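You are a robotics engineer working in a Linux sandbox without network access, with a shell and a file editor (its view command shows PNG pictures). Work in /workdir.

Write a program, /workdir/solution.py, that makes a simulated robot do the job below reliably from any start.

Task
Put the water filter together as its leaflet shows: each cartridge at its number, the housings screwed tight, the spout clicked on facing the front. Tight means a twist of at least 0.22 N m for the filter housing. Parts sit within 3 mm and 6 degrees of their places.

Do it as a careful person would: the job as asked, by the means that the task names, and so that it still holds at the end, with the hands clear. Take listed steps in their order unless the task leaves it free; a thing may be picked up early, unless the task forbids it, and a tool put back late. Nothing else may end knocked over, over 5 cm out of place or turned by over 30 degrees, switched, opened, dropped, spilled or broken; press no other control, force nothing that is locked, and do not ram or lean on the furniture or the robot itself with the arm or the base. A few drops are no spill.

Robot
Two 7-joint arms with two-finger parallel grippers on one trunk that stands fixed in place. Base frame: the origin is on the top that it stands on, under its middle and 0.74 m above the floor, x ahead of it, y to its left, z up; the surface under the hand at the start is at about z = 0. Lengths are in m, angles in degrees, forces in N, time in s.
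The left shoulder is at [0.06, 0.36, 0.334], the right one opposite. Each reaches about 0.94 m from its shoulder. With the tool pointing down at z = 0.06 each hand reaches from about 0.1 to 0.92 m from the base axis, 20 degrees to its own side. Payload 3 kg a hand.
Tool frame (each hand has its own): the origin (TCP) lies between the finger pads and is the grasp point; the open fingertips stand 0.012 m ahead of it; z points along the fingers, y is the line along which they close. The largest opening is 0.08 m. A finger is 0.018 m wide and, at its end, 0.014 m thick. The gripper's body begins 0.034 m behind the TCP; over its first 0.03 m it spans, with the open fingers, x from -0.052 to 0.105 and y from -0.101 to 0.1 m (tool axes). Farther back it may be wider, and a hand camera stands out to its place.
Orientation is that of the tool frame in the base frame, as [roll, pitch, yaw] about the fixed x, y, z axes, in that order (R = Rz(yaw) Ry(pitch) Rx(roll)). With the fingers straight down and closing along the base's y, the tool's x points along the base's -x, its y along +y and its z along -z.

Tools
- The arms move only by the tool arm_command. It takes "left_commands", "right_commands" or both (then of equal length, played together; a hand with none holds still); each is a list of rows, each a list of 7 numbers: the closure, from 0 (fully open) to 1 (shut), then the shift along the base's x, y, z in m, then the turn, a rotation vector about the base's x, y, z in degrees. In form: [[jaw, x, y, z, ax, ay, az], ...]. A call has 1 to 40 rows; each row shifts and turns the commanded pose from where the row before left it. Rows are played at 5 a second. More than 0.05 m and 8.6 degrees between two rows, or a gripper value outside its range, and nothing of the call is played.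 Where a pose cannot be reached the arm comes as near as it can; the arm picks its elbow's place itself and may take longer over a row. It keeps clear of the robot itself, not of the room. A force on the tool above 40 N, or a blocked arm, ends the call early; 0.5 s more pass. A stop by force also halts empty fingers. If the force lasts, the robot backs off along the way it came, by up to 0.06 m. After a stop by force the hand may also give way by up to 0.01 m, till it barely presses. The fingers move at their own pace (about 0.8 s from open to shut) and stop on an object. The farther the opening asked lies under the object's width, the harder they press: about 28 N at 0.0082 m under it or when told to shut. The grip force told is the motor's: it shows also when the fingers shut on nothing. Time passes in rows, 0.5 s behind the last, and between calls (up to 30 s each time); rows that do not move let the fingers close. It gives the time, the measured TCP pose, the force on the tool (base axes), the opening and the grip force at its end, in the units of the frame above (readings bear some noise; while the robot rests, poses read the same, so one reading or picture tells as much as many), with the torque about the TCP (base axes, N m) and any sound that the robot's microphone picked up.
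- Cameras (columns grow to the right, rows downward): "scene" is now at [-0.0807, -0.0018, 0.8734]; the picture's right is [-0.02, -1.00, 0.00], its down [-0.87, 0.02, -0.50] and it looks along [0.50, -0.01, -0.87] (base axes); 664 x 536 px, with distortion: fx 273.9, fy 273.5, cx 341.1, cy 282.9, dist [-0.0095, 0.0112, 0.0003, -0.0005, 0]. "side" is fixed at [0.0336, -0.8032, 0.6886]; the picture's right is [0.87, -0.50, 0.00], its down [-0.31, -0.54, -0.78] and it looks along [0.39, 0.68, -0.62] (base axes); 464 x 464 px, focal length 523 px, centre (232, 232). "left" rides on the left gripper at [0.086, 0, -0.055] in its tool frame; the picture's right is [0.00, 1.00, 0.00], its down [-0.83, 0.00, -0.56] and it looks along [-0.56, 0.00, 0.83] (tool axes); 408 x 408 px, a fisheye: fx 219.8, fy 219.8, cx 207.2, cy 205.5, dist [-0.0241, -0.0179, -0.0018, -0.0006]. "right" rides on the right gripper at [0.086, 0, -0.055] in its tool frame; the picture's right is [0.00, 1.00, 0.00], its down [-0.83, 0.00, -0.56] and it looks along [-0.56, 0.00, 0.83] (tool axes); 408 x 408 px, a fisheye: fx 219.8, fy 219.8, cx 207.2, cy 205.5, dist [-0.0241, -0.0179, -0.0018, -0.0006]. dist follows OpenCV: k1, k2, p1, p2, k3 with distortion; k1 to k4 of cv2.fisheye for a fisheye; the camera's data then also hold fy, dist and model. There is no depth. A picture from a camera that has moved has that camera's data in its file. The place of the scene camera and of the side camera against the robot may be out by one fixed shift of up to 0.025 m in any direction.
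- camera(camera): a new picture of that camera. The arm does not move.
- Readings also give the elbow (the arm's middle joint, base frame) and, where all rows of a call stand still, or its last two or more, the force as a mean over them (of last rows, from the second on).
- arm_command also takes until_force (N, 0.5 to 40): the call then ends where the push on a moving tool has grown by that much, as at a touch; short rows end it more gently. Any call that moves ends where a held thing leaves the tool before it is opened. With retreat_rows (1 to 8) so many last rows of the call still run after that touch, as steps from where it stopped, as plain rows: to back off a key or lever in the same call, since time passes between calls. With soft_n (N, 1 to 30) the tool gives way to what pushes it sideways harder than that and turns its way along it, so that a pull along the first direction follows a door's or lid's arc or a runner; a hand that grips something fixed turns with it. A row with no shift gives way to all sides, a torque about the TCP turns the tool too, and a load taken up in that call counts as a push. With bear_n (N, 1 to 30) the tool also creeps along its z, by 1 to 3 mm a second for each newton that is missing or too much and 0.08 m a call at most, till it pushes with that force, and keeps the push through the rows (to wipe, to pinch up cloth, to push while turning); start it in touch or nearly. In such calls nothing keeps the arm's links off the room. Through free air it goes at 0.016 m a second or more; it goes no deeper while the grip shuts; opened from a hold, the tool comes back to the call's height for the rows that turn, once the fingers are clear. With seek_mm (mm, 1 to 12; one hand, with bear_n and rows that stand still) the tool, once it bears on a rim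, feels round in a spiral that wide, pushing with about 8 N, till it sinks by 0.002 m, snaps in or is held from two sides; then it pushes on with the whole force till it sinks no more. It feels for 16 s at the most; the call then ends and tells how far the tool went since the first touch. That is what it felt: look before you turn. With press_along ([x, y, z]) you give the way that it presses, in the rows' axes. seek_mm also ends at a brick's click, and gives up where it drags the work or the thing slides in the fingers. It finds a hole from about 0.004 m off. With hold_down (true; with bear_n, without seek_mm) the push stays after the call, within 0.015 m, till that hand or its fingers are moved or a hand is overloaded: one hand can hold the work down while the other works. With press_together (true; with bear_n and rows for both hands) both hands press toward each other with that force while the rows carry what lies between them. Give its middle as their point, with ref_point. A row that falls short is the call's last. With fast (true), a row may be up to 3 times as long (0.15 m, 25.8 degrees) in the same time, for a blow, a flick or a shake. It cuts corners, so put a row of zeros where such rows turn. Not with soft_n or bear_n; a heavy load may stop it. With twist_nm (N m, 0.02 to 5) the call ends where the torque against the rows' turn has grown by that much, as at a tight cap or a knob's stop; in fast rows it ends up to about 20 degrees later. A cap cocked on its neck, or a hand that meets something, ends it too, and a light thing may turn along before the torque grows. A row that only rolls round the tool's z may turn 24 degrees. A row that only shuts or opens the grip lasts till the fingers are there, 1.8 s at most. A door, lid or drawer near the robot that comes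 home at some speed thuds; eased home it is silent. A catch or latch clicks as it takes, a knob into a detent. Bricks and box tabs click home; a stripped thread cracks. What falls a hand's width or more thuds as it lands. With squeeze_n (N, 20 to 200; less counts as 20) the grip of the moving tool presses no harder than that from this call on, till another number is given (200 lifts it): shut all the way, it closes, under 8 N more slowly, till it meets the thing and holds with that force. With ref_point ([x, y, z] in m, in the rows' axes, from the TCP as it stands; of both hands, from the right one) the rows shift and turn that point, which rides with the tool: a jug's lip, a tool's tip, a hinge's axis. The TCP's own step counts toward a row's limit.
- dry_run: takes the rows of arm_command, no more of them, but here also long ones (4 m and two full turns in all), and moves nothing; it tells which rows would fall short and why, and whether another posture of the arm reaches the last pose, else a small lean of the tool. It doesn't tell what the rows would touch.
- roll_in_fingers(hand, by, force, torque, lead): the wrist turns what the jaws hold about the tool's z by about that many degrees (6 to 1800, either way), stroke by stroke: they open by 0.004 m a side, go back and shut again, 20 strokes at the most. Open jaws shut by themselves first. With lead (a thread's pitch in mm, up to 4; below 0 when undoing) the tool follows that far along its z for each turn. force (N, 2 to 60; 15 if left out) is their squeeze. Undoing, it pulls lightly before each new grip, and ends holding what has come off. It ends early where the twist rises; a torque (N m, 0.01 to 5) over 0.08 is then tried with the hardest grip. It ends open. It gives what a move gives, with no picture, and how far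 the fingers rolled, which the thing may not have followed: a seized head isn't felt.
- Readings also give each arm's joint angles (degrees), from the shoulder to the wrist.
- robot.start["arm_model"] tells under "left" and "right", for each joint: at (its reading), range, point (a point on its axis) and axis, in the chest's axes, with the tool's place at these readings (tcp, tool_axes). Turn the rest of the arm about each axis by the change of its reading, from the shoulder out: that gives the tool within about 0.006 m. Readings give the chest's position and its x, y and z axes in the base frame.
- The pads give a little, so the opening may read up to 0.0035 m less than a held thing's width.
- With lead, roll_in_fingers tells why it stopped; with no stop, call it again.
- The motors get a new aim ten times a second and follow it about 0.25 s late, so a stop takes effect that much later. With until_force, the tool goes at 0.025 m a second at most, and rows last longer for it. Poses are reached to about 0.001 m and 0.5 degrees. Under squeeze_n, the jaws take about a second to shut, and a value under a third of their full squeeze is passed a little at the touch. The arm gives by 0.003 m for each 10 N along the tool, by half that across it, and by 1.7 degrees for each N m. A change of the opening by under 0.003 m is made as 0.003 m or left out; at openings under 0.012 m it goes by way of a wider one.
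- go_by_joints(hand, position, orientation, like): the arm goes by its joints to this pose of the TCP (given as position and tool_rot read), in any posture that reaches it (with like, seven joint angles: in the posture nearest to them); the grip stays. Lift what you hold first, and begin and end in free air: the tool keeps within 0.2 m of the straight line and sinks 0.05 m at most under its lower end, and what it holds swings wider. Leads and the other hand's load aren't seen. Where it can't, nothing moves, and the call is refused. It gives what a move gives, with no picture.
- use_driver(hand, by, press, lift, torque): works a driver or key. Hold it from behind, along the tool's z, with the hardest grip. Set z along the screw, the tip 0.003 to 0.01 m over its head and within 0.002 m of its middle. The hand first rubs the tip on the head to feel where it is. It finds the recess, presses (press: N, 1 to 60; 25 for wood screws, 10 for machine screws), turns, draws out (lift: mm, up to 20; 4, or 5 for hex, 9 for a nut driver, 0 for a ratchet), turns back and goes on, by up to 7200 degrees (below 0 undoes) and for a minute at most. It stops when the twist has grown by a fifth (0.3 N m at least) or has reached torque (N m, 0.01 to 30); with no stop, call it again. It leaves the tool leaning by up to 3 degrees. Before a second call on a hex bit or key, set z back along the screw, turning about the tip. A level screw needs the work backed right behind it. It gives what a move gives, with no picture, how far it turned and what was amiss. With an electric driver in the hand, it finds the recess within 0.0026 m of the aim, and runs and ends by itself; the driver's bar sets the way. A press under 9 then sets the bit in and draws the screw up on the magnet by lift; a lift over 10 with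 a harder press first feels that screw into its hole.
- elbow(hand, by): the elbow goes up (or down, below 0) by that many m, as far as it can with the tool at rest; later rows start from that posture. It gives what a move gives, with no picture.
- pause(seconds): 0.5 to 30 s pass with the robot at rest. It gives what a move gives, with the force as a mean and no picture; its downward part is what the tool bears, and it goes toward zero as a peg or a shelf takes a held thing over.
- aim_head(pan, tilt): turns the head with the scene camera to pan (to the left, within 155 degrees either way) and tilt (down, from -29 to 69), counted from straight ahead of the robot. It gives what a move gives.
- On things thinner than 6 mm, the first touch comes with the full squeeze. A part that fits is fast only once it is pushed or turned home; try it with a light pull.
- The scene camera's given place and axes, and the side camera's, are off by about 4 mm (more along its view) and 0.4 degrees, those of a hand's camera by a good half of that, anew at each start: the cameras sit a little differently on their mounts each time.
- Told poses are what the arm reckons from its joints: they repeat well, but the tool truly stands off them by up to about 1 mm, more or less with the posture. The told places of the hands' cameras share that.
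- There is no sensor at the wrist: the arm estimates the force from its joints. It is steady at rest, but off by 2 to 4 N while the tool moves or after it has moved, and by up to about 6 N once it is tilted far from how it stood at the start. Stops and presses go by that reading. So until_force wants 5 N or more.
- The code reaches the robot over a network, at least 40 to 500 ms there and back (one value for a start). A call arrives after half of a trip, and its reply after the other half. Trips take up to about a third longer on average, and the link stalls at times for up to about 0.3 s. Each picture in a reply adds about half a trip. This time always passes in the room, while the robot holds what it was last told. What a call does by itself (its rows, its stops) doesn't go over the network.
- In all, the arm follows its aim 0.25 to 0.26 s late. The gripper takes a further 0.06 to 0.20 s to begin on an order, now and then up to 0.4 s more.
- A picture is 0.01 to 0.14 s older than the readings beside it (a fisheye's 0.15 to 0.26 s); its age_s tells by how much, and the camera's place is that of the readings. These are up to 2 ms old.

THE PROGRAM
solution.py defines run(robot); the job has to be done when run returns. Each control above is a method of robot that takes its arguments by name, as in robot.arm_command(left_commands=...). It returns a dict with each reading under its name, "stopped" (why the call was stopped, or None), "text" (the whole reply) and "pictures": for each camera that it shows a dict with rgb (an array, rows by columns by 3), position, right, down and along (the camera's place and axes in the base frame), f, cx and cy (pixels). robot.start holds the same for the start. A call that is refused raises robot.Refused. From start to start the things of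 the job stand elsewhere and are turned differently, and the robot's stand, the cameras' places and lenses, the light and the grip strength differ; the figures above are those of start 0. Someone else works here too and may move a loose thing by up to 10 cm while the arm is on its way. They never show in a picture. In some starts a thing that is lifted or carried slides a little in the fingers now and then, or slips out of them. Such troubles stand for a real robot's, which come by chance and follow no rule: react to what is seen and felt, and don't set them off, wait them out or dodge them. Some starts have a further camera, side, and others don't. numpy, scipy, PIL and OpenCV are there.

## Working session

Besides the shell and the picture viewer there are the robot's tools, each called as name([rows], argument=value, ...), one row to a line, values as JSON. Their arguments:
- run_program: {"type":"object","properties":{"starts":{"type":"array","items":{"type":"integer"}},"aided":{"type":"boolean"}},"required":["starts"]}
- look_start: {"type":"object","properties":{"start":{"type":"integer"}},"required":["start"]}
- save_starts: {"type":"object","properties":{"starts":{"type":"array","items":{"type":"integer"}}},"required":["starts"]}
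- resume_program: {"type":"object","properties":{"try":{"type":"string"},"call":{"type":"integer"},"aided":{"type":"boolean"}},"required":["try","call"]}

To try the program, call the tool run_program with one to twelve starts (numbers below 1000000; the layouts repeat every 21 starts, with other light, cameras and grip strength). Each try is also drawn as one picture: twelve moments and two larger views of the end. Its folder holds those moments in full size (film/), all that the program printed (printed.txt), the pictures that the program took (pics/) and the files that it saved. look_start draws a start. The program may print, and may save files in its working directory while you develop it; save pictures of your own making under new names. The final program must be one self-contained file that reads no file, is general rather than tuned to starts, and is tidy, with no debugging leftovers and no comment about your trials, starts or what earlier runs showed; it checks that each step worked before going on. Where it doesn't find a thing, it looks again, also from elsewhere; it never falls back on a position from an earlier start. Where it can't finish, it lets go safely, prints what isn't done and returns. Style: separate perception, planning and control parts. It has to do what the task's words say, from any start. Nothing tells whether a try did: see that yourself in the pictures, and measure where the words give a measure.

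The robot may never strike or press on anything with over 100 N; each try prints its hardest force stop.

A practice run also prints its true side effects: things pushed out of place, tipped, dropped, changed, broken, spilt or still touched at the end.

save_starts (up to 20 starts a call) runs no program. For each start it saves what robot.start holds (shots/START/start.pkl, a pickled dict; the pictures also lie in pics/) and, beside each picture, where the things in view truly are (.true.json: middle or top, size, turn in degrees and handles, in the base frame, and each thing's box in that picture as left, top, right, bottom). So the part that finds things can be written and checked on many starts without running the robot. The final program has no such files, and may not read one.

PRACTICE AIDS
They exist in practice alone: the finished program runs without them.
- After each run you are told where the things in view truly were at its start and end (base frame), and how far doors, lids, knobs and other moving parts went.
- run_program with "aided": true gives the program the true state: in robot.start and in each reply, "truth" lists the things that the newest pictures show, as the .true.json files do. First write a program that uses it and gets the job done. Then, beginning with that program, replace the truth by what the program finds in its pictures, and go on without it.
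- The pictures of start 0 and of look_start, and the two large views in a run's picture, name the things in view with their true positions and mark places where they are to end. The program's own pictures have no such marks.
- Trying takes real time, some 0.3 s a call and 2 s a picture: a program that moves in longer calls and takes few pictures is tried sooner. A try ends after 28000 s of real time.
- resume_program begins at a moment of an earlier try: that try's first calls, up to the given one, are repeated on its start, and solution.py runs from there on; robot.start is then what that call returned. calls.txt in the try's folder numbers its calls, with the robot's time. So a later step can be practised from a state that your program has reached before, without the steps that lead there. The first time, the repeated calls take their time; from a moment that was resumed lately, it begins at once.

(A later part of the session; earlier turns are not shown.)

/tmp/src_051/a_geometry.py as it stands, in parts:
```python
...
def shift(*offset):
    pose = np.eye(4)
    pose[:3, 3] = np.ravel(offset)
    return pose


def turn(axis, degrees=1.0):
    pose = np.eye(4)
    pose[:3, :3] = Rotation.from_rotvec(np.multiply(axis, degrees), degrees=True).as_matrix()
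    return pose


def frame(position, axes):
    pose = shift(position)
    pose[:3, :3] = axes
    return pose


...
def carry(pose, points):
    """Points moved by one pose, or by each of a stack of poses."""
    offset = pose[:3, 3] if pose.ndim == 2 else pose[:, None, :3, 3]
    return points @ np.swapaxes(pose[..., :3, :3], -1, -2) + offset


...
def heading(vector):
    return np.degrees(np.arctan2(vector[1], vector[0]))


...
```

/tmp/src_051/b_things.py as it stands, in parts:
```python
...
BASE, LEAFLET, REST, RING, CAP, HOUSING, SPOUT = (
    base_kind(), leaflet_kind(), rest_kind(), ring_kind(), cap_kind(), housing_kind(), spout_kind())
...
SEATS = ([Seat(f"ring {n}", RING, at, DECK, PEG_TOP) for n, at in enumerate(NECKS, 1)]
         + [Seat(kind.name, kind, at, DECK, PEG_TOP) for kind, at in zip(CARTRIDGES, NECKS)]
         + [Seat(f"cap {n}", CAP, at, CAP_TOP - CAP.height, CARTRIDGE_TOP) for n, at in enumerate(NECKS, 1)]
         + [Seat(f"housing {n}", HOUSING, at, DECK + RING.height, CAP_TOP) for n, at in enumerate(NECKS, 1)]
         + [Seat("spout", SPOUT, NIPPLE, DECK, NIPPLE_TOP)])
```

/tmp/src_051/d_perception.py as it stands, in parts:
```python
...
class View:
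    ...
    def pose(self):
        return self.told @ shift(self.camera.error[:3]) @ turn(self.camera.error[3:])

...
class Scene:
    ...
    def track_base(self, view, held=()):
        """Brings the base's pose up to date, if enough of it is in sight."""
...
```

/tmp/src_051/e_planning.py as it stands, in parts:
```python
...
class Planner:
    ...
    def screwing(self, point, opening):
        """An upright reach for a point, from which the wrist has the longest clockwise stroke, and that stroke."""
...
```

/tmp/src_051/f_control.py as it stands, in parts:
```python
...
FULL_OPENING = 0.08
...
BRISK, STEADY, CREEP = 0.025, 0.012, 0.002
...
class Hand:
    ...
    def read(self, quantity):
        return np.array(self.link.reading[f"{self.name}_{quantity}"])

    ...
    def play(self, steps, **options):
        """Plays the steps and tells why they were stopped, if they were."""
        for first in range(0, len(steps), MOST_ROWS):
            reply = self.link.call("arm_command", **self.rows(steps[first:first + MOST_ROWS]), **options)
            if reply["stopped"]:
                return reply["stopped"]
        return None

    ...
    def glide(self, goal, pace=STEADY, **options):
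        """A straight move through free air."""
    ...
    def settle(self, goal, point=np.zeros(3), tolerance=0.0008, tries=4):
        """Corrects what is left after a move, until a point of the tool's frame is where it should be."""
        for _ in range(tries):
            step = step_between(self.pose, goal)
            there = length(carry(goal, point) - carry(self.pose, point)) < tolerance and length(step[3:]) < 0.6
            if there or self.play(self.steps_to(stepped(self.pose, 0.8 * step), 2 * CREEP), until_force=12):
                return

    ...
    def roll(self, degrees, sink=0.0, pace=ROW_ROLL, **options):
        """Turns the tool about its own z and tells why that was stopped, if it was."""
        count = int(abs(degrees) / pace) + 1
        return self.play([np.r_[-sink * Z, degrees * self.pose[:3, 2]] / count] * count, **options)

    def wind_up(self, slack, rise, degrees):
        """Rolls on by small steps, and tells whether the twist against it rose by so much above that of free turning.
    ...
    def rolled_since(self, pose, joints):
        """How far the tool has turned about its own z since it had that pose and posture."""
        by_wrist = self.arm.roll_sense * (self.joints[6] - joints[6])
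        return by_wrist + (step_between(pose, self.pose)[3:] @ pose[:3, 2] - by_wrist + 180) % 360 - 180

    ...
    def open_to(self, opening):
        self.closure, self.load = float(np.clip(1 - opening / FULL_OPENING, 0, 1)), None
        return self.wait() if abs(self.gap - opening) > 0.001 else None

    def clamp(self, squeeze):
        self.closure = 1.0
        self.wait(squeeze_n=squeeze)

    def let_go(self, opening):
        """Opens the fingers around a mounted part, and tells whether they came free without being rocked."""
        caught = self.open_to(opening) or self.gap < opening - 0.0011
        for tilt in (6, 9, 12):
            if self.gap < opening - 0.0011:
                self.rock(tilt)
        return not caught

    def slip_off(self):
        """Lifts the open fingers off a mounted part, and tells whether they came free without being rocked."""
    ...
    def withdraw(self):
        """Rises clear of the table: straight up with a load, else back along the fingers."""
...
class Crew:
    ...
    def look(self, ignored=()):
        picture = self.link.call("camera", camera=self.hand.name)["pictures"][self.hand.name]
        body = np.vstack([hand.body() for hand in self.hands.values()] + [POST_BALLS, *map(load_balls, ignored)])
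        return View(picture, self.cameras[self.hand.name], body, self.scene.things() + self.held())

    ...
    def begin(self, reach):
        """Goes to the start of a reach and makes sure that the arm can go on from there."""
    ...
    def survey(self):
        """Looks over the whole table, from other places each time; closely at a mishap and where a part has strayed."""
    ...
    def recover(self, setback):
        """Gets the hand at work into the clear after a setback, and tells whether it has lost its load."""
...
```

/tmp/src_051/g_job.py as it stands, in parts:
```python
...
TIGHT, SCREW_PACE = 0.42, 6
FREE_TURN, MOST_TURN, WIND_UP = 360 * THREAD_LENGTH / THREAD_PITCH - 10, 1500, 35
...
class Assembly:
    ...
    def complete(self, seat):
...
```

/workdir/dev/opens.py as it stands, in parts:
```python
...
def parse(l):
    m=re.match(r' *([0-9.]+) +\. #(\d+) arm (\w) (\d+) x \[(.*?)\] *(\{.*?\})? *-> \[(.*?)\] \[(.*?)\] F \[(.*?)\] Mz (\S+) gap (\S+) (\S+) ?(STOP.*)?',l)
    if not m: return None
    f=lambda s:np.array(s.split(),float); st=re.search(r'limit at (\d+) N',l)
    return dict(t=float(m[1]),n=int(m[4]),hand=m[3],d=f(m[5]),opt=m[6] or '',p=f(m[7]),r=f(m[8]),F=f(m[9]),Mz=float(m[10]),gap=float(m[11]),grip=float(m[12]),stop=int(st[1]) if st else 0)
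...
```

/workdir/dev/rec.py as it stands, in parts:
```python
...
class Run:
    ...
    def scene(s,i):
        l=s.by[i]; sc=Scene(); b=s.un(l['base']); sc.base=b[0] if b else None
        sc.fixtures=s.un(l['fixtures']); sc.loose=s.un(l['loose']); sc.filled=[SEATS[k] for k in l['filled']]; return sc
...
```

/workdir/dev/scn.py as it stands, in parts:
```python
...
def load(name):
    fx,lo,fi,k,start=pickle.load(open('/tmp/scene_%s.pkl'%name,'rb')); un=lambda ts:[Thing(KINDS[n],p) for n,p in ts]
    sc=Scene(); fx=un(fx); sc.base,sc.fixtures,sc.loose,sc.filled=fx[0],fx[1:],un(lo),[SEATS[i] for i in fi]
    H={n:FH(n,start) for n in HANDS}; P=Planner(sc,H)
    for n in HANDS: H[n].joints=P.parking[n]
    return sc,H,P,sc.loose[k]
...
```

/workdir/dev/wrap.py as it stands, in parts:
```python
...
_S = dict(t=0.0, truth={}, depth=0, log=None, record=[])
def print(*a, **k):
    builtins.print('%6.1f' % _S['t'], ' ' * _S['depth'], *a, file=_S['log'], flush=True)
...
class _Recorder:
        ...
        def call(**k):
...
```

```bash
cd /workdir; awk '$1>=940 && $1<=990' runs/051_start54/log.txt | grep -v "cam" | cut -c1-200 | tail -32; echo; awk '$1>=660 && $1<=682' runs/051_start59/log.txt | cut -c1-220
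```

```text
 945.6     . #507 arm l 40 x [   0.     0.    -1.9   -0.7   -0.4 -234. ] {'twist_nm': 0.45} -> [319.5  24.9 135.4] [-179.9    0.   -24.1] F [ 3.9 -2.3  1. ] Mz -0.02 gap 51.5 40.2  
 947.2     . #508 arm l 1 x [0. 0. 0. 0. 0. 0.]  -> [319.6  24.9 135.4] [-179.9    0.   -24. ] F [-0.2  0.4  1. ] Mz 0.02 gap 62.4 0.2  
 950.5     . #509 arm l 12 x [  0.    0.    1.6  -0.2  -0.4 233.7]  -> [318.6  25.5 138.8] [ 179.9    0.4 -150.3] F [-0.4  0.7  0.2] Mz -0.04 gap 62.4 0.1  
 951.5     . #510 arm l 1 x [ 0.  -0.3 -1.4 -0.2  0.2  0.2] {'until_force': 12} -> [318.2  24.8 137.1] [ 179.7   -0.1 -150. ] F [1.  0.5 0. ] Mz -0.04 gap 62.4 0.1  
 953.4     . #511 arm l 1 x [0. 0. 0. 0. 0. 0.] {'squeeze_n': 40} -> [318.3  24.7 137.3] [ 179.7   -0.1 -150. ] F [ 0.3 -0.1  0.1] Mz -0.03 gap 51.7 39.9  
 958.9     . #512 arm l 23 x [   0.     0.    -1.1   -0.6    0.5 -134.7] {'twist_nm': 0.45} -> [319.6  26.  136. ] [179.8  -0.3  75. ] F [ 4.3  3.3 -0.7] Mz -0.12 gap 51.7 39.9  
 960.3     . #513 arm l 3 x [ 0.  0.  0.  0.  0. -2.]  -> [319.7  26.  136. ] [179.8  -0.2  72.9] F [ 4.   2.2 -0.3] Mz -0.1 gap 51.7 40.0  
 961.7     . #514 arm l 3 x [ 0.  0.  0.  0.  0. -2.]  -> [319.7  26.  136. ] [179.8  -0.2  70.8] F [ 5.1  2.  -0.1] Mz 0.0 gap 51.7 40.0  
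 963.1     . #515 arm l 3 x [ 0.  0.  0.  0.  0. -2.]  -> [319.7  26.  136. ] [179.9  -0.2  69. ] F [3.7 1.8 0.1] Mz 0.1 gap 51.7 39.6  
 964.5     . #516 arm l 3 x [ 0.  0.  0.  0.  0. -2.]  -> [319.7  26.  136. ] [179.9  -0.2  66.9] F [4.3 2.6 0.3] Mz 0.1 gap 51.7 40.6  
 966.4     . #517 arm l 3 x [ 0.  0.  0.  0.  0. -2.]  -> [317.   25.9 136.3] [-179.9   -0.1   64.9] F [-3.9  3.7 -1.3] Mz 0.33 gap 50.5 40.2  
 967.9     . #518 arm l 3 x [ 0.  0.  0. -0.  0. -1.]  -> [317.1  25.9 136.3] [-180.    -0.1   64.6] F [-7.9  6.6  0.6] Mz -0.29 gap 50.5 39.4  
 969.1     . #519 arm l 3 x [ 0.  0.  0.  0.  0. -2.]  -> [317.   26.3 136.3] [180.   -0.1  64. ] F [-4.1  3.   3. ] Mz -0.42 gap 50.7 40.2 STOP stopped in row 3 (left hand): the force on the tool pas
 971.4     . #520 arm l 1 x [0. 0. 0. 0. 0. 0.]  -> [316.5  26.9 135.7] [179.2  -0.1  63.9] F [ 2.5 -0.8 -5.5] Mz -0.12 gap 51.9 1.4 STOP stopped in row 1 (left hand): the force on the tool passed its
 976.2     . #521 arm l 16 x [0. 0. 0. 0. 0. 0.]  -> [316.4  28.3 135.5] [179.2  -0.2  64.3] F [ 1.6  4.5 -1.7] Mz 0.08 gap 62.9 0.5  
 977.8     . #522 arm l 13 x [ 0.  0. 25.  0.  0.  0.] {'until_force': 10} -> [316.3  28.3 135.4] [179.   -0.1  64.4] F [ 1.9  2.6 -1.9] Mz 0.0 gap 62.9 0.0 STOP stopped in row 3 (left hand): the forc
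 981.8     . #523 arm l 16 x [ 0.  0.  0. -0.  0.  0.]  -> [315.7  29.  135.8] [179.4  -0.2  64.3] F [0.5 7.2 1.2] Mz 0.02 gap 62.4 0.0  
 983.4     . #524 arm l 13 x [ 0.7 -0.7 24.7 -0.1 -0.2 -0. ] {'until_force': 10} -> [315.5  29.  135.7] [179.2  -0.1  64.3] F [ 1.4  3.4 -1.5] Mz 0.05 gap 62.9 0.1 STOP stopped in row 4 (left hand): t
 987.4     . #525 arm l 16 x [0. 0. 0. 0. 0. 0.]  -> [316.6  28.2 136. ] [179.5  -0.1  64.4] F [ 4.6  7.5 -0.8] Mz 0.07 gap 62.9 0.1  
 988.9     . #526 arm l 13 x [-0.2  0.1 24.5 -0.  -0.3 -0.1] {'until_force': 10} -> [316.5  28.2 136. ] [179.6   0.   64.4] F [ 2.4  3.3 -1.7] Mz 0.11 gap 62.9 0.4 STOP stopped in row 4 (left hand): t

 660.1     . #398 go_ l   -> [269.3 111.8 226.8] [-179.9   -0.1  -89.9] F [-0.1  0.  -0.4] Mz -0.06 gap 0.0 30.2  
 661.5     . #400 arm l 1 x [0. 0. 0. 0. 0. 0.]  -> [269.5 111.7 226.8] [-179.9   -0.1  -90. ] F [0.6 0.6 0.1] Mz -0.09 gap 62.8 0.1  
 663.2     . #401 arm l 5 x [ -0.1  -0.5 -54.8   0.1   0.1  -0. ]  -> [269.4 111.2 172.1] [-180.    0.  -90.] F [-1.8  1.4 -1.1] Mz -0.02 gap 62.8 0.1  
 663.2     . #402 cam l
 663.2     = track_base base at [271.3   4.5  30. ] lean 0.0 yaw 0.4 | err [ 1.3 -2.5  0. ] true tilt 0 yaw 0.0 (0.1s)
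 665.5     . #403 arm l 8 x [  1.1  -1.5 -35.1   0.    0.   -0. ] {'until_force': 9} -> [270.6 109.5 136.9] [-180.    0.  -90.] F [-0.3  0.  -1.3] Mz -0.08 gap 62.8 0.0  
 666.9     . #404 arm l 1 x [0. 0. 0. 0. 0. 0.] {'squeeze_n': 40} -> [270.5 109.6 136.6] [179.9   0.1 -90. ] F [-0.5  0.2 -1.2] Mz -0.08 gap 51.1 38.5  
 675.4     . #405 arm l 40 x [   0.     0.    -1.9   -0.4    0.4 -234. ] {'twist_nm': 0.45} -> [269.8 109.8 136.8] [-179.9   -0.1   35.9] F [ 0.5 -0.3  1. ] Mz -0.07 gap 50.7 38.5  
 676.3     . #406 arm l 1 x [0. 0. 0. 0. 0. 0.]  -> [269.9 109.9 136.9] [-180.     0.1   36.1] F [ 1.  -0.4 -0.2] Mz 0.02 gap 57.7 0.0 STOP stopped in row 1 (left hand): the force on the tool passed its limit at 112 N (t
 680.1     . #407 arm l 16 x [ 0.  0.  0. -0.  0.  0.]  -> [270.7 109.6 137.4] [180.   -0.2  36. ] F [-0.9  0.8 -1.2] Mz -0.15 gap 62.8 0.1  
```

```bash
cd /workdir; cat > dev/q70.py <<'E'
import re,sys,glob,numpy as np
exec(open('dev/opens.py').read().split('out=[]')[0])
for run in sys.argv[1:]:
    inside=False; seq=None
    for l in open(run+'/log.txt'):
        if '> screw' in l: inside=True; k=0
        elif re.search(r'= gauge|> complete|> recover',l): inside=False; seq=None
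        c=parse(l) if inside else None
        if not c: continue
        if 'squeeze' in c['opt']: seq=[c]; k+=1
        elif seq and c['n']==1 and not c['d'].any() and not c['opt']:
            wind=[x for x in seq if x['n']==3]
            bad=c['gap']<61.9 or c['stop']>0 or max(x['stop'] for x in seq)
            if wind and (bad or 'ALL' in __import__('os').environ):
                w=wind[-6:]
                print(run[5:],'g%.0f'%seq[0]['grip'],'Mz',' '.join('%.2f'%(x['Mz']-seq[0]['Mz']) for x in w),'| gap',' '.join('%.1f'%x['gap'] for x in w),'| dp',' '.join('%.1f'%np.linalg.norm(x['p'][:2]-wind[0]['p'][:2]) for x in w),'| F0 %.0f'%np.linalg.norm(wind[0]['F'][:2]),'open',c['gap'],c['stop'],max(x['stop'] for x in seq))
            seq=None
        elif seq: seq.append(c)
E
python dev/q70.py runs/04[1-9]_* runs/050_* runs/051_*; echo; ALL=1 python dev/q70.py runs/051_start5[1236]; grep -n "HOUSING *=" -A8 src/b_things.py | head -30
```

```text
041_start11 g32 Mz -0.05 0.02 0.01 0.20 0.39 0.72 | gap 51.6 51.6 51.6 51.6 51.6 51.6 | dp 0.0 0.0 0.0 0.0 0.0 0.0 | F0 4 open 60.8 0 0
041_start3 g42 Mz -0.10 -0.04 0.00 0.43 0.27 0.96 | gap 51.4 51.4 51.4 51.4 51.4 51.4 | dp 0.1 0.1 0.1 0.1 0.1 0.1 | F0 1 open 62.4 45 0
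041_start9 g26 Mz 0.10 0.10 0.03 0.47 0.32 0.93 | gap 51.9 51.9 51.9 51.9 51.9 51.9 | dp 0.1 0.1 0.1 0.1 0.4 0.4 | F0 5 open 61.2 0 0
042_start15 g34 Mz 0.13 0.41 0.28 0.57 0.34 0.21 | gap 51.8 51.8 51.8 51.8 51.8 51.6 | dp 0.0 0.0 0.1 0.1 0.3 0.9 | F0 4 open 62.6 0 44
042_start15 g34 Mz -0.16 -0.11 -0.15 0.06 0.20 0.49 | gap 51.0 51.0 51.0 50.8 50.8 50.8 | dp 0.0 0.1 0.1 0.5 0.6 0.6 | F0 3 open 61.6 0 0
043_start40 g42 Mz 0.11 0.09 0.20 0.33 0.30 0.64 | gap 51.3 51.3 51.3 51.3 51.3 51.3 | dp 0.0 0.0 0.1 0.1 0.1 0.1 | F0 5 open 56.2 52 0
047_start28 g40 Mz -0.11 | gap 51.6 | dp 0.0 | F0 4 open 62.6 0 41
047_start32 g29 Mz 0.05 -0.10 0.30 0.25 0.69 0.79 | gap 51.7 51.7 51.7 51.7 51.7 51.7 | dp 0.0 0.0 0.1 0.1 0.4 0.4 | F0 1 open 61.4 0 0
049_start43 g33 Mz -0.02 0.00 0.06 0.09 0.32 0.53 | gap 51.7 51.7 51.7 51.7 51.7 51.5 | dp 0.1 0.1 0.1 0.1 0.2 0.2 | F0 6 open 61.8 0 0
049_start44 g28 Mz 0.29 0.31 0.33 0.39 0.33 1.02 | gap 51.6 51.6 51.6 51.6 51.6 51.6 | dp 0.3 0.3 0.3 0.3 1.1 1.1 | F0 6 open 55.5 46 0
049_start44 g28 Mz 0.79 -0.30 | gap 51.9 51.9 | dp 0.0 1.2 | F0 1 open 62.7 0 48
049_start44 g28 Mz 0.71 0.58 | gap 51.6 51.6 | dp 0.0 0.2 | F0 3 open 62.7 0 40
049_start44 g28 Mz 0.10 0.10 -0.04 0.13 0.43 0.16 | gap 51.3 51.3 51.3 51.3 51.3 51.0 | dp 0.1 0.1 0.1 0.1 0.1 2.4 | F0 2 open 61.5 0 71
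049_start45 g29 Mz 0.46 0.48 0.33 0.41 0.82 0.58 | gap 51.7 51.5 51.5 51.5 51.2 51.2 | dp 0.1 0.1 0.4 1.1 1.3 1.3 | F0 3 open 61.6 0 0
049_start49 g27 Mz 0.29 0.06 0.25 0.28 0.71 0.01 | gap 52.0 52.0 52.0 52.0 52.0 51.8 | dp 0.1 0.1 0.1 0.1 0.1 0.3 | F0 2 open 61.0 0 42
051_start51 g31 Mz 0.06 0.09 0.02 0.13 0.31 0.23 | gap 51.5 51.5 51.5 51.5 51.5 51.5 | dp 0.0 0.0 0.1 0.1 0.1 0.1 | F0 4 open 61.8 0 40
051_start52 g23 Mz -0.05 -0.01 0.21 0.24 0.48 0.69 | gap 51.8 51.8 51.8 51.8 51.8 51.8 | dp 0.0 0.0 0.0 0.0 0.4 0.6 | F0 4 open 60.6 0 0
051_start54 g40 Mz 0.21 0.16 0.35 0.77 -0.04 0.18 | gap 51.4 51.4 51.2 51.2 51.2 51.4 | dp 1.9 1.9 1.9 1.8 0.7 2.1 | F0 1 open 62.6 61 40
051_start54 g40 Mz 0.03 0.13 0.13 0.36 -0.26 -0.39 | gap 51.7 51.7 51.7 50.5 50.5 50.7 | dp 0.0 0.0 0.0 2.7 2.6 2.7 | F0 5 open 51.9 72 40
051_start55 g39 Mz 0.25 0.20 0.09 0.14 0.32 0.78 | gap 51.5 51.5 51.5 51.5 51.5 51.5 | dp 0.0 0.0 0.0 0.1 0.1 0.0 | F0 6 open 56.6 65 0
051_start57 g38 Mz 0.21 0.14 0.10 0.11 -0.17 | gap 51.8 51.8 51.8 51.8 51.0 | dp 0.0 0.1 0.1 0.1 0.6 | F0 6 open 62.9 0 40
051_start58 g29 Mz -0.02 0.12 0.37 0.22 0.63 0.76 | gap 51.3 51.3 51.3 51.3 51.3 51.3 | dp 0.0 0.0 0.0 0.0 0.0 0.1 | F0 3 open 61.8 0 0
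051_start60 g29 Mz -0.02 0.03 0.21 0.31 0.42 0.55 | gap 52.0 52.0 52.0 52.0 51.9 51.9 | dp 0.1 0.1 0.1 0.1 0.1 0.1 | F0 4 open 62.2 42 0

051_start51 g31 Mz 0.00 -0.08 -0.07 -0.05 0.20 0.54 | gap 51.8 51.8 51.8 51.8 51.2 51.2 | dp 0.0 0.0 0.0 0.0 0.3 0.5 | F0 4 open 63.4 0 0
051_start51 g31 Mz 0.06 0.09 0.02 0.13 0.31 0.23 | gap 51.5 51.5 51.5 51.5 51.5 51.5 | dp 0.0 0.0 0.1 0.1 0.1 0.1 | F0 4 open 61.8 0 40
051_start51 g31 Mz 0.38 0.37 0.37 0.57 0.36 0.78 | gap 51.2 50.9 50.9 50.9 50.9 50.9 | dp 0.8 0.4 0.3 0.1 0.6 0.5 | F0 2 open 62.7 0 0
051_start51 g31 Mz -0.09 -0.01 0.06 0.09 0.15 0.78 | gap 51.8 51.8 51.8 51.8 51.8 51.8 | dp 0.0 0.1 0.1 0.2 0.3 0.3 | F0 6 open 63.0 0 0
051_start52 g23 Mz -0.05 -0.01 0.21 0.24 0.48 0.69 | gap 51.8 51.8 51.8 51.8 51.8 51.8 | dp 0.0 0.0 0.0 0.0 0.4 0.6 | F0 4 open 60.6 0 0
051_start52 g23 Mz 0.69 0.44 | gap 51.8 52.0 | dp 0.0 0.4 | F0 1 open 62.8 0 0
051_start52 g23 Mz -0.09 0.14 0.25 0.19 0.42 0.45 | gap 51.0 51.0 51.0 51.0 51.2 51.2 | dp 0.1 0.1 0.1 0.1 0.1 0.1 | F0 6 open 63.2 0 0
051_start52 g23 Mz 0.09 0.09 0.23 0.35 0.56 0.62 | gap 52.0 52.0 52.0 52.0 52.0 52.0 | dp 0.1 0.1 0.1 0.1 0.2 0.2 | F0 3 open 63.0 0 0
051_start53 g41 Mz -0.03 0.05 0.24 0.38 0.22 0.59 | gap 51.5 51.5 51.5 51.5 51.5 51.5 | dp 0.1 0.1 0.1 0.8 0.6 0.9 | F0 4 open 62.4 0 0
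051_start53 g41 Mz 0.09 0.14 0.32 0.50 0.08 0.90 | gap 51.9 51.9 51.9 51.9 51.9 51.9 | dp 0.3 0.3 0.3 0.3 0.3 0.3 | F0 4 open 62.8 0 0
051_start53 g40 Mz 0.31 0.43 0.48 0.52 0.57 0.71 | gap 50.7 50.7 50.7 50.7 50.7 50.7 | dp 0.1 0.1 0.1 0.1 0.1 0.2 | F0 2 open 62.8 0 0
051_start56 g27 Mz -0.18 -0.08 0.01 0.19 0.35 0.42 | gap 51.5 51.5 51.5 51.5 51.5 51.5 | dp 0.0 0.1 0.1 0.1 0.1 0.1 | F0 2 open 62.6 0 0
051_start56 g27 Mz 0.15 0.15 0.16 0.25 0.46 0.70 | gap 51.8 51.8 51.8 51.8 51.8 51.8 | dp 0.0 0.0 0.0 0.0 0.0 0.0 | F0 2 open 62.9 0 0
051_start56 g27 Mz 0.26 0.25 0.41 0.32 0.49 0.43 | gap 51.4 51.4 51.4 51.4 51.4 51.4 | dp 0.1 0.1 0.1 0.1 0.1 0.2 | F0 2 open 63.4 0 0
```

```bash
cd /workdir; cat > dev/q71.py <<'E'
import re,sys,glob,numpy as np,collections
exec(open('dev/opens.py').read().split('out=[]')[0])
rows=[]
for run in sys.argv[1:]:
    last=None
    for l in open(run+'/log.txt'):
        c=parse(l)
        if c and c['n']==3: last=c
        if 'CYCLE' in l and 'rif' not in l:
            rows.append((run[5:],l.split()[2],last['r'][2],'free True stops []' not in l))
for lo in range(-180,180,15):
    s=[x for x in rows if lo<=x[2]<lo+15]
    if s: print(lo,len(s),[x for x in s if x[3]])
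E
python dev/q71.py runs/052_*; python - <<'E'
import pickle,numpy as np
o=pickle.load(open('/tmp/opens.pkl','rb'))
w=[x for x in o if x['wind'] and x['k']>3]
for x in sorted(w,key=lambda x:x['yaw']): print('%.0f%s'%(x['yaw'],'*' if x['caught'] or x['wstop'] else ''),end=' ')
E
grep -n "HOUSING\b" src/b_things.py | head; grep -n "NECKS\|THREAD" src/b_things.py | head
```

```text
-180 43 []
-165 38 []
-150 29 [('052_start59', 'y5', np.float64(-147.4), True)]
-135 24 [('052_start52', 'y5', np.float64(-133.7), True)]
-75 24 []
-60 20 []
-45 30 []
-30 30 []
-15 34 []
0 16 []
15 17 [('052_start53', 'y5', np.float64(19.5), True)]
30 33 []
45 19 []
105 3 []
120 2 []
135 19 []
150 36 []
165 30 []
-165 -156 -155 -153 -143 -122 -118 -107 -102 -98 -95 -94 -94 -94* -93* -93 -93 -92 -92* -92 -92 -92* -92 -91 -91 -91 -91 -91 -91 -91* -91 -91* -91 -91 -91 -90 -90 -90 -90 -90* -90 -90 -90 -90 -90 -90 -90 -90 -89* -89 -88 -88 -88 -88 -88 -88* -86* -85 -65 -62 -61* -61 -61 -60 -60* -60 -60 -59 -59 -58 -57 -57* -57 -57 -57 1 19 29 39 40 41 44 51 55 56 56 57 57 58 58 58 59 59 59 59 60 60 60 60 60 61 61 61 63 64* 70 74 75* 82 82 85 85* 87 88 89* 89 89 90 90* 90 90 90 90 90 90* 90* 90 90 90 91 95 96* 116 120 149 155 174 174 215:BASE, LEAFLET, REST, RING, CAP, HOUSING, SPOUT = (
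247:         + [Seat(f"housing {n}", HOUSING, at, DECK + RING.height, CAP_TOP) for n, at in enumerate(NECKS, 1)]
107:NECKS = [(0.0, 0.09), (0.0, 0.0), (0.0, -0.09)]
123:    raised = [Drum(NECK_RADIUS, DECK, NECK_TOP, at, bore=0.0175) for at in NECKS]
124:    raised += [Drum(0.005, DECK, PEG_TOP, at) for at in NECKS] + [Drum(0.005, DECK, NIPPLE_TOP, NIPPLE)]
128:             border(rectangle(LABEL_X, NECKS[1][1], DECK, 0.0162, 0.0366), "green", 0.003),
129:             border(rectangle(LABEL_X, NECKS[2][1], DECK, 0.0162, 0.0366), "black", 0.003)]
130:    edges += [rim(0.0175, NECK_TOP, "black", at=at, sides=(1,), silhouette=False) for at in NECKS]
133:               ("green", grid((LABEL_X,), NECKS[1][1] + np.array([-0.012, 0.012]), DECK), 0.5),
134:               ("white", grid((LABEL_X,), NECKS[2][1] + np.array([-0.013, 0.013]), DECK), -0.5),
243:CARTRIDGE_TOP, CAP_TOP, THREAD_LENGTH, THREAD_PITCH = 0.133, 0.139, 0.009, 0.003
244:SEATS = ([Seat(f"ring {n}", RING, at, DECK, PEG_TOP) for n, at in enumerate(NECKS, 1)]
```

```bash
cd /workdir; cat > dev/x6.py <<'E'


# ---------------------------------------------------------------- experiment: factorial on the last stroke
CYCLES = 44
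def _staged(hand, opening):
    gaps = [hand.gap + 0.0035, hand.gap + 0.007, opening]
    rows = [[float(1 - g / FULL_OPENING), 0, 0, 0, 0, 0, 0] for g in gaps]
    hand.closure = rows[-1][0]
    stop = hand.link.call('arm_command', **{hand.name + '_commands': rows})['stopped']
    if stop or hand.gap < opening - 0.0011:
        hand.let_go(opening); return False
    return True
def _carry_out(s):
    import re
    crew = s.crew; rng = np.random.default_rng(int(abs(crew.hands['left'].pose[:3, 3] @ (1e4, 3e4, 7e4)))); n = int(rng.integers(3)); seat = SEATS[9 + n]
    for hand in crew.hands.values(): hand.glide(shift(0, 0, max(0.38 - hand.pose[2, 3], 0)) @ hand.pose, BRISK)
    for i in (n, 3 + n, 6 + n, 9 + n): s.complete(SEATS[i])
    opening = 0.063; top = lambda: carry(s.scene.base.pose @ seat.pose, HOUSING.height * Z)
    reach, stroke = s.planner.screwing(top() - 0.01 * Z, opening); crew.begin(reach); hand = crew.hand; hand.open_to(opening)
    again, yaw, yaw0 = True, 0.0, heading(reach.tool[:2, 0]); stroke = min(stroke, 234)
    def stops(first): return [int(m) for _, _, r in _S['record'][first:] if isinstance(r, dict) for m in re.findall(r'limit at (\d+) N', r['stopped'] or '')]
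    for k in range(CYCLES):
        f = dict(regrip=int(rng.integers(2)), relax=int(rng.integers(2)), staged=int(rng.integers(2)), deep=int(rng.integers(2)), soft=int(rng.random() < 0.35), square=int(rng.random() < 0.6))
        release = (lambda: _staged(hand, opening)) if f['staged'] else (lambda: hand.let_go(opening))
        squeeze = 20 if f['soft'] else 40
        try:
            if again:
                hand.glide(shift(top() + 0.025 * Z - hand.pose[:3, 3]) @ hand.pose); s.scene.track_base(crew.look()); again = False
            ends = np.arange(125, stroke - 10, 1.0)
            off = np.abs((yaw0 - ends) % 180 - 90)
            end = float(rng.choice(ends[off <= off.min() + 4] if f['square'] else ends))
            tool = frame(top() - (0.02 if f['deep'] else 0.01) * Z, (turn(Z, -end) @ frame((0, 0, 0), reach.tool[:3, :3]))[:3, :3])
            hand.roll(end - hand.rolled_since(reach.tool, reach.joints))
            hand.glide(tool, 0.006, until_force=14); hand.settle(tool, tries=2)
            first = len(_S['record']); hand.clamp(40); hand.roll(-120, -0.001, 8); free = release(); back = (stops(first), free)
            if back[0] or not free:
                print('BACK', f, back); hand.slip_off(); again = True
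                hand.glide(shift(top() + 0.025 * Z - hand.pose[:3, 3]) @ hand.pose); s.scene.track_base(crew.look()); again = False
            tool = frame(top() - (0.02 if f['deep'] else 0.01) * Z, hand.pose[:3, :3]); hand.glide(tool, 0.006, until_force=14); hand.settle(tool, tries=2)
            first, slack = len(_S['record']), hand.twist
            hand.clamp(squeeze); stopped = hand.roll(102, 0.00085, 6, twist_nm=0.45); free = True
            if f['regrip']:
                free = release(); hand.settle(frame(tool[:3, 3], hand.pose[:3, :3]), tries=1); slack = hand.twist; hand.clamp(squeeze)
            pre = (stops(first), free); first = len(_S['record'])
            tight = hand.wind_up(slack, TIGHT, WIND_UP); steps = len(_S['record']) - first; twist = hand.twist - slack
            if f['relax']: hand.play([np.r_[0, 0, 0, -1.7 * max(twist, 0) * hand.pose[:3, 2]]])
            turning, grip, rest = stops(first), float(hand.read('grip_force')), hand.twist - slack; first = len(_S['record'])
            free = release()
            print('CYCLE', dict(f, seat=n, yaw=round(heading(hand.pose[:2, 0])), pre=pre, tight=bool(tight), steps=steps, twist=round(float(twist), 2), rest=round(float(rest), 2), grip=grip, turning=turning, opening=stops(first), free=bool(free)))
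            if turning or stops(first) or not free or not tight or k % 6 == 5: hand.slip_off(); again = True
        except Setback as e:
            print('TROUBLE', f, e); again = True; hand.open_to(opening); hand.slip_off()
            if isinstance(e, Lost): crew.recover(e); crew.survey(); reach, stroke = s.planner.screwing(top() - 0.01 * Z, opening); crew.begin(reach); hand = crew.hand; hand.open_to(opening); yaw0 = heading(reach.tool[:2, 0]); stroke = min(stroke, 234)
    hand.slip_off(); hand.withdraw()
E
grep -n "def screwing" -A24 src/e_planning.py; ./build.sh dev/wrap.py dev/x6.py
```

```text
573:    def screwing(self, point, opening):
574-        """An upright reach for a point, from which the wrist has the longest clockwise stroke, and that stroke."""
575-        tools = [(shift(point) @ spin @ pointing_down(0), 0) for spin in SPINS[::2]]
576-        for caution in CAUTIONS:
577-            found = []
578-            for hand in HANDS:
579-                space = self.workspace(hand, caution)
580-                for reach in space.workable(bare_reaches(tools, opening, 0.09), wanted=30):
581-                    stroke = space.free_roll(reach)
582-                    reach.cost += 300 * sum(failed.hand == hand for failed in self.failed[-2:])
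583-                    found += [(reach.cost + 1e5 / stroke, reach, stroke)] if stroke > 50 else []
584-            if found:
585-                return min(found, key=lambda option: option[0])[1:]
586-        raise Setback("no hand can turn the housing")
587-
588-
2571 solution.py
```

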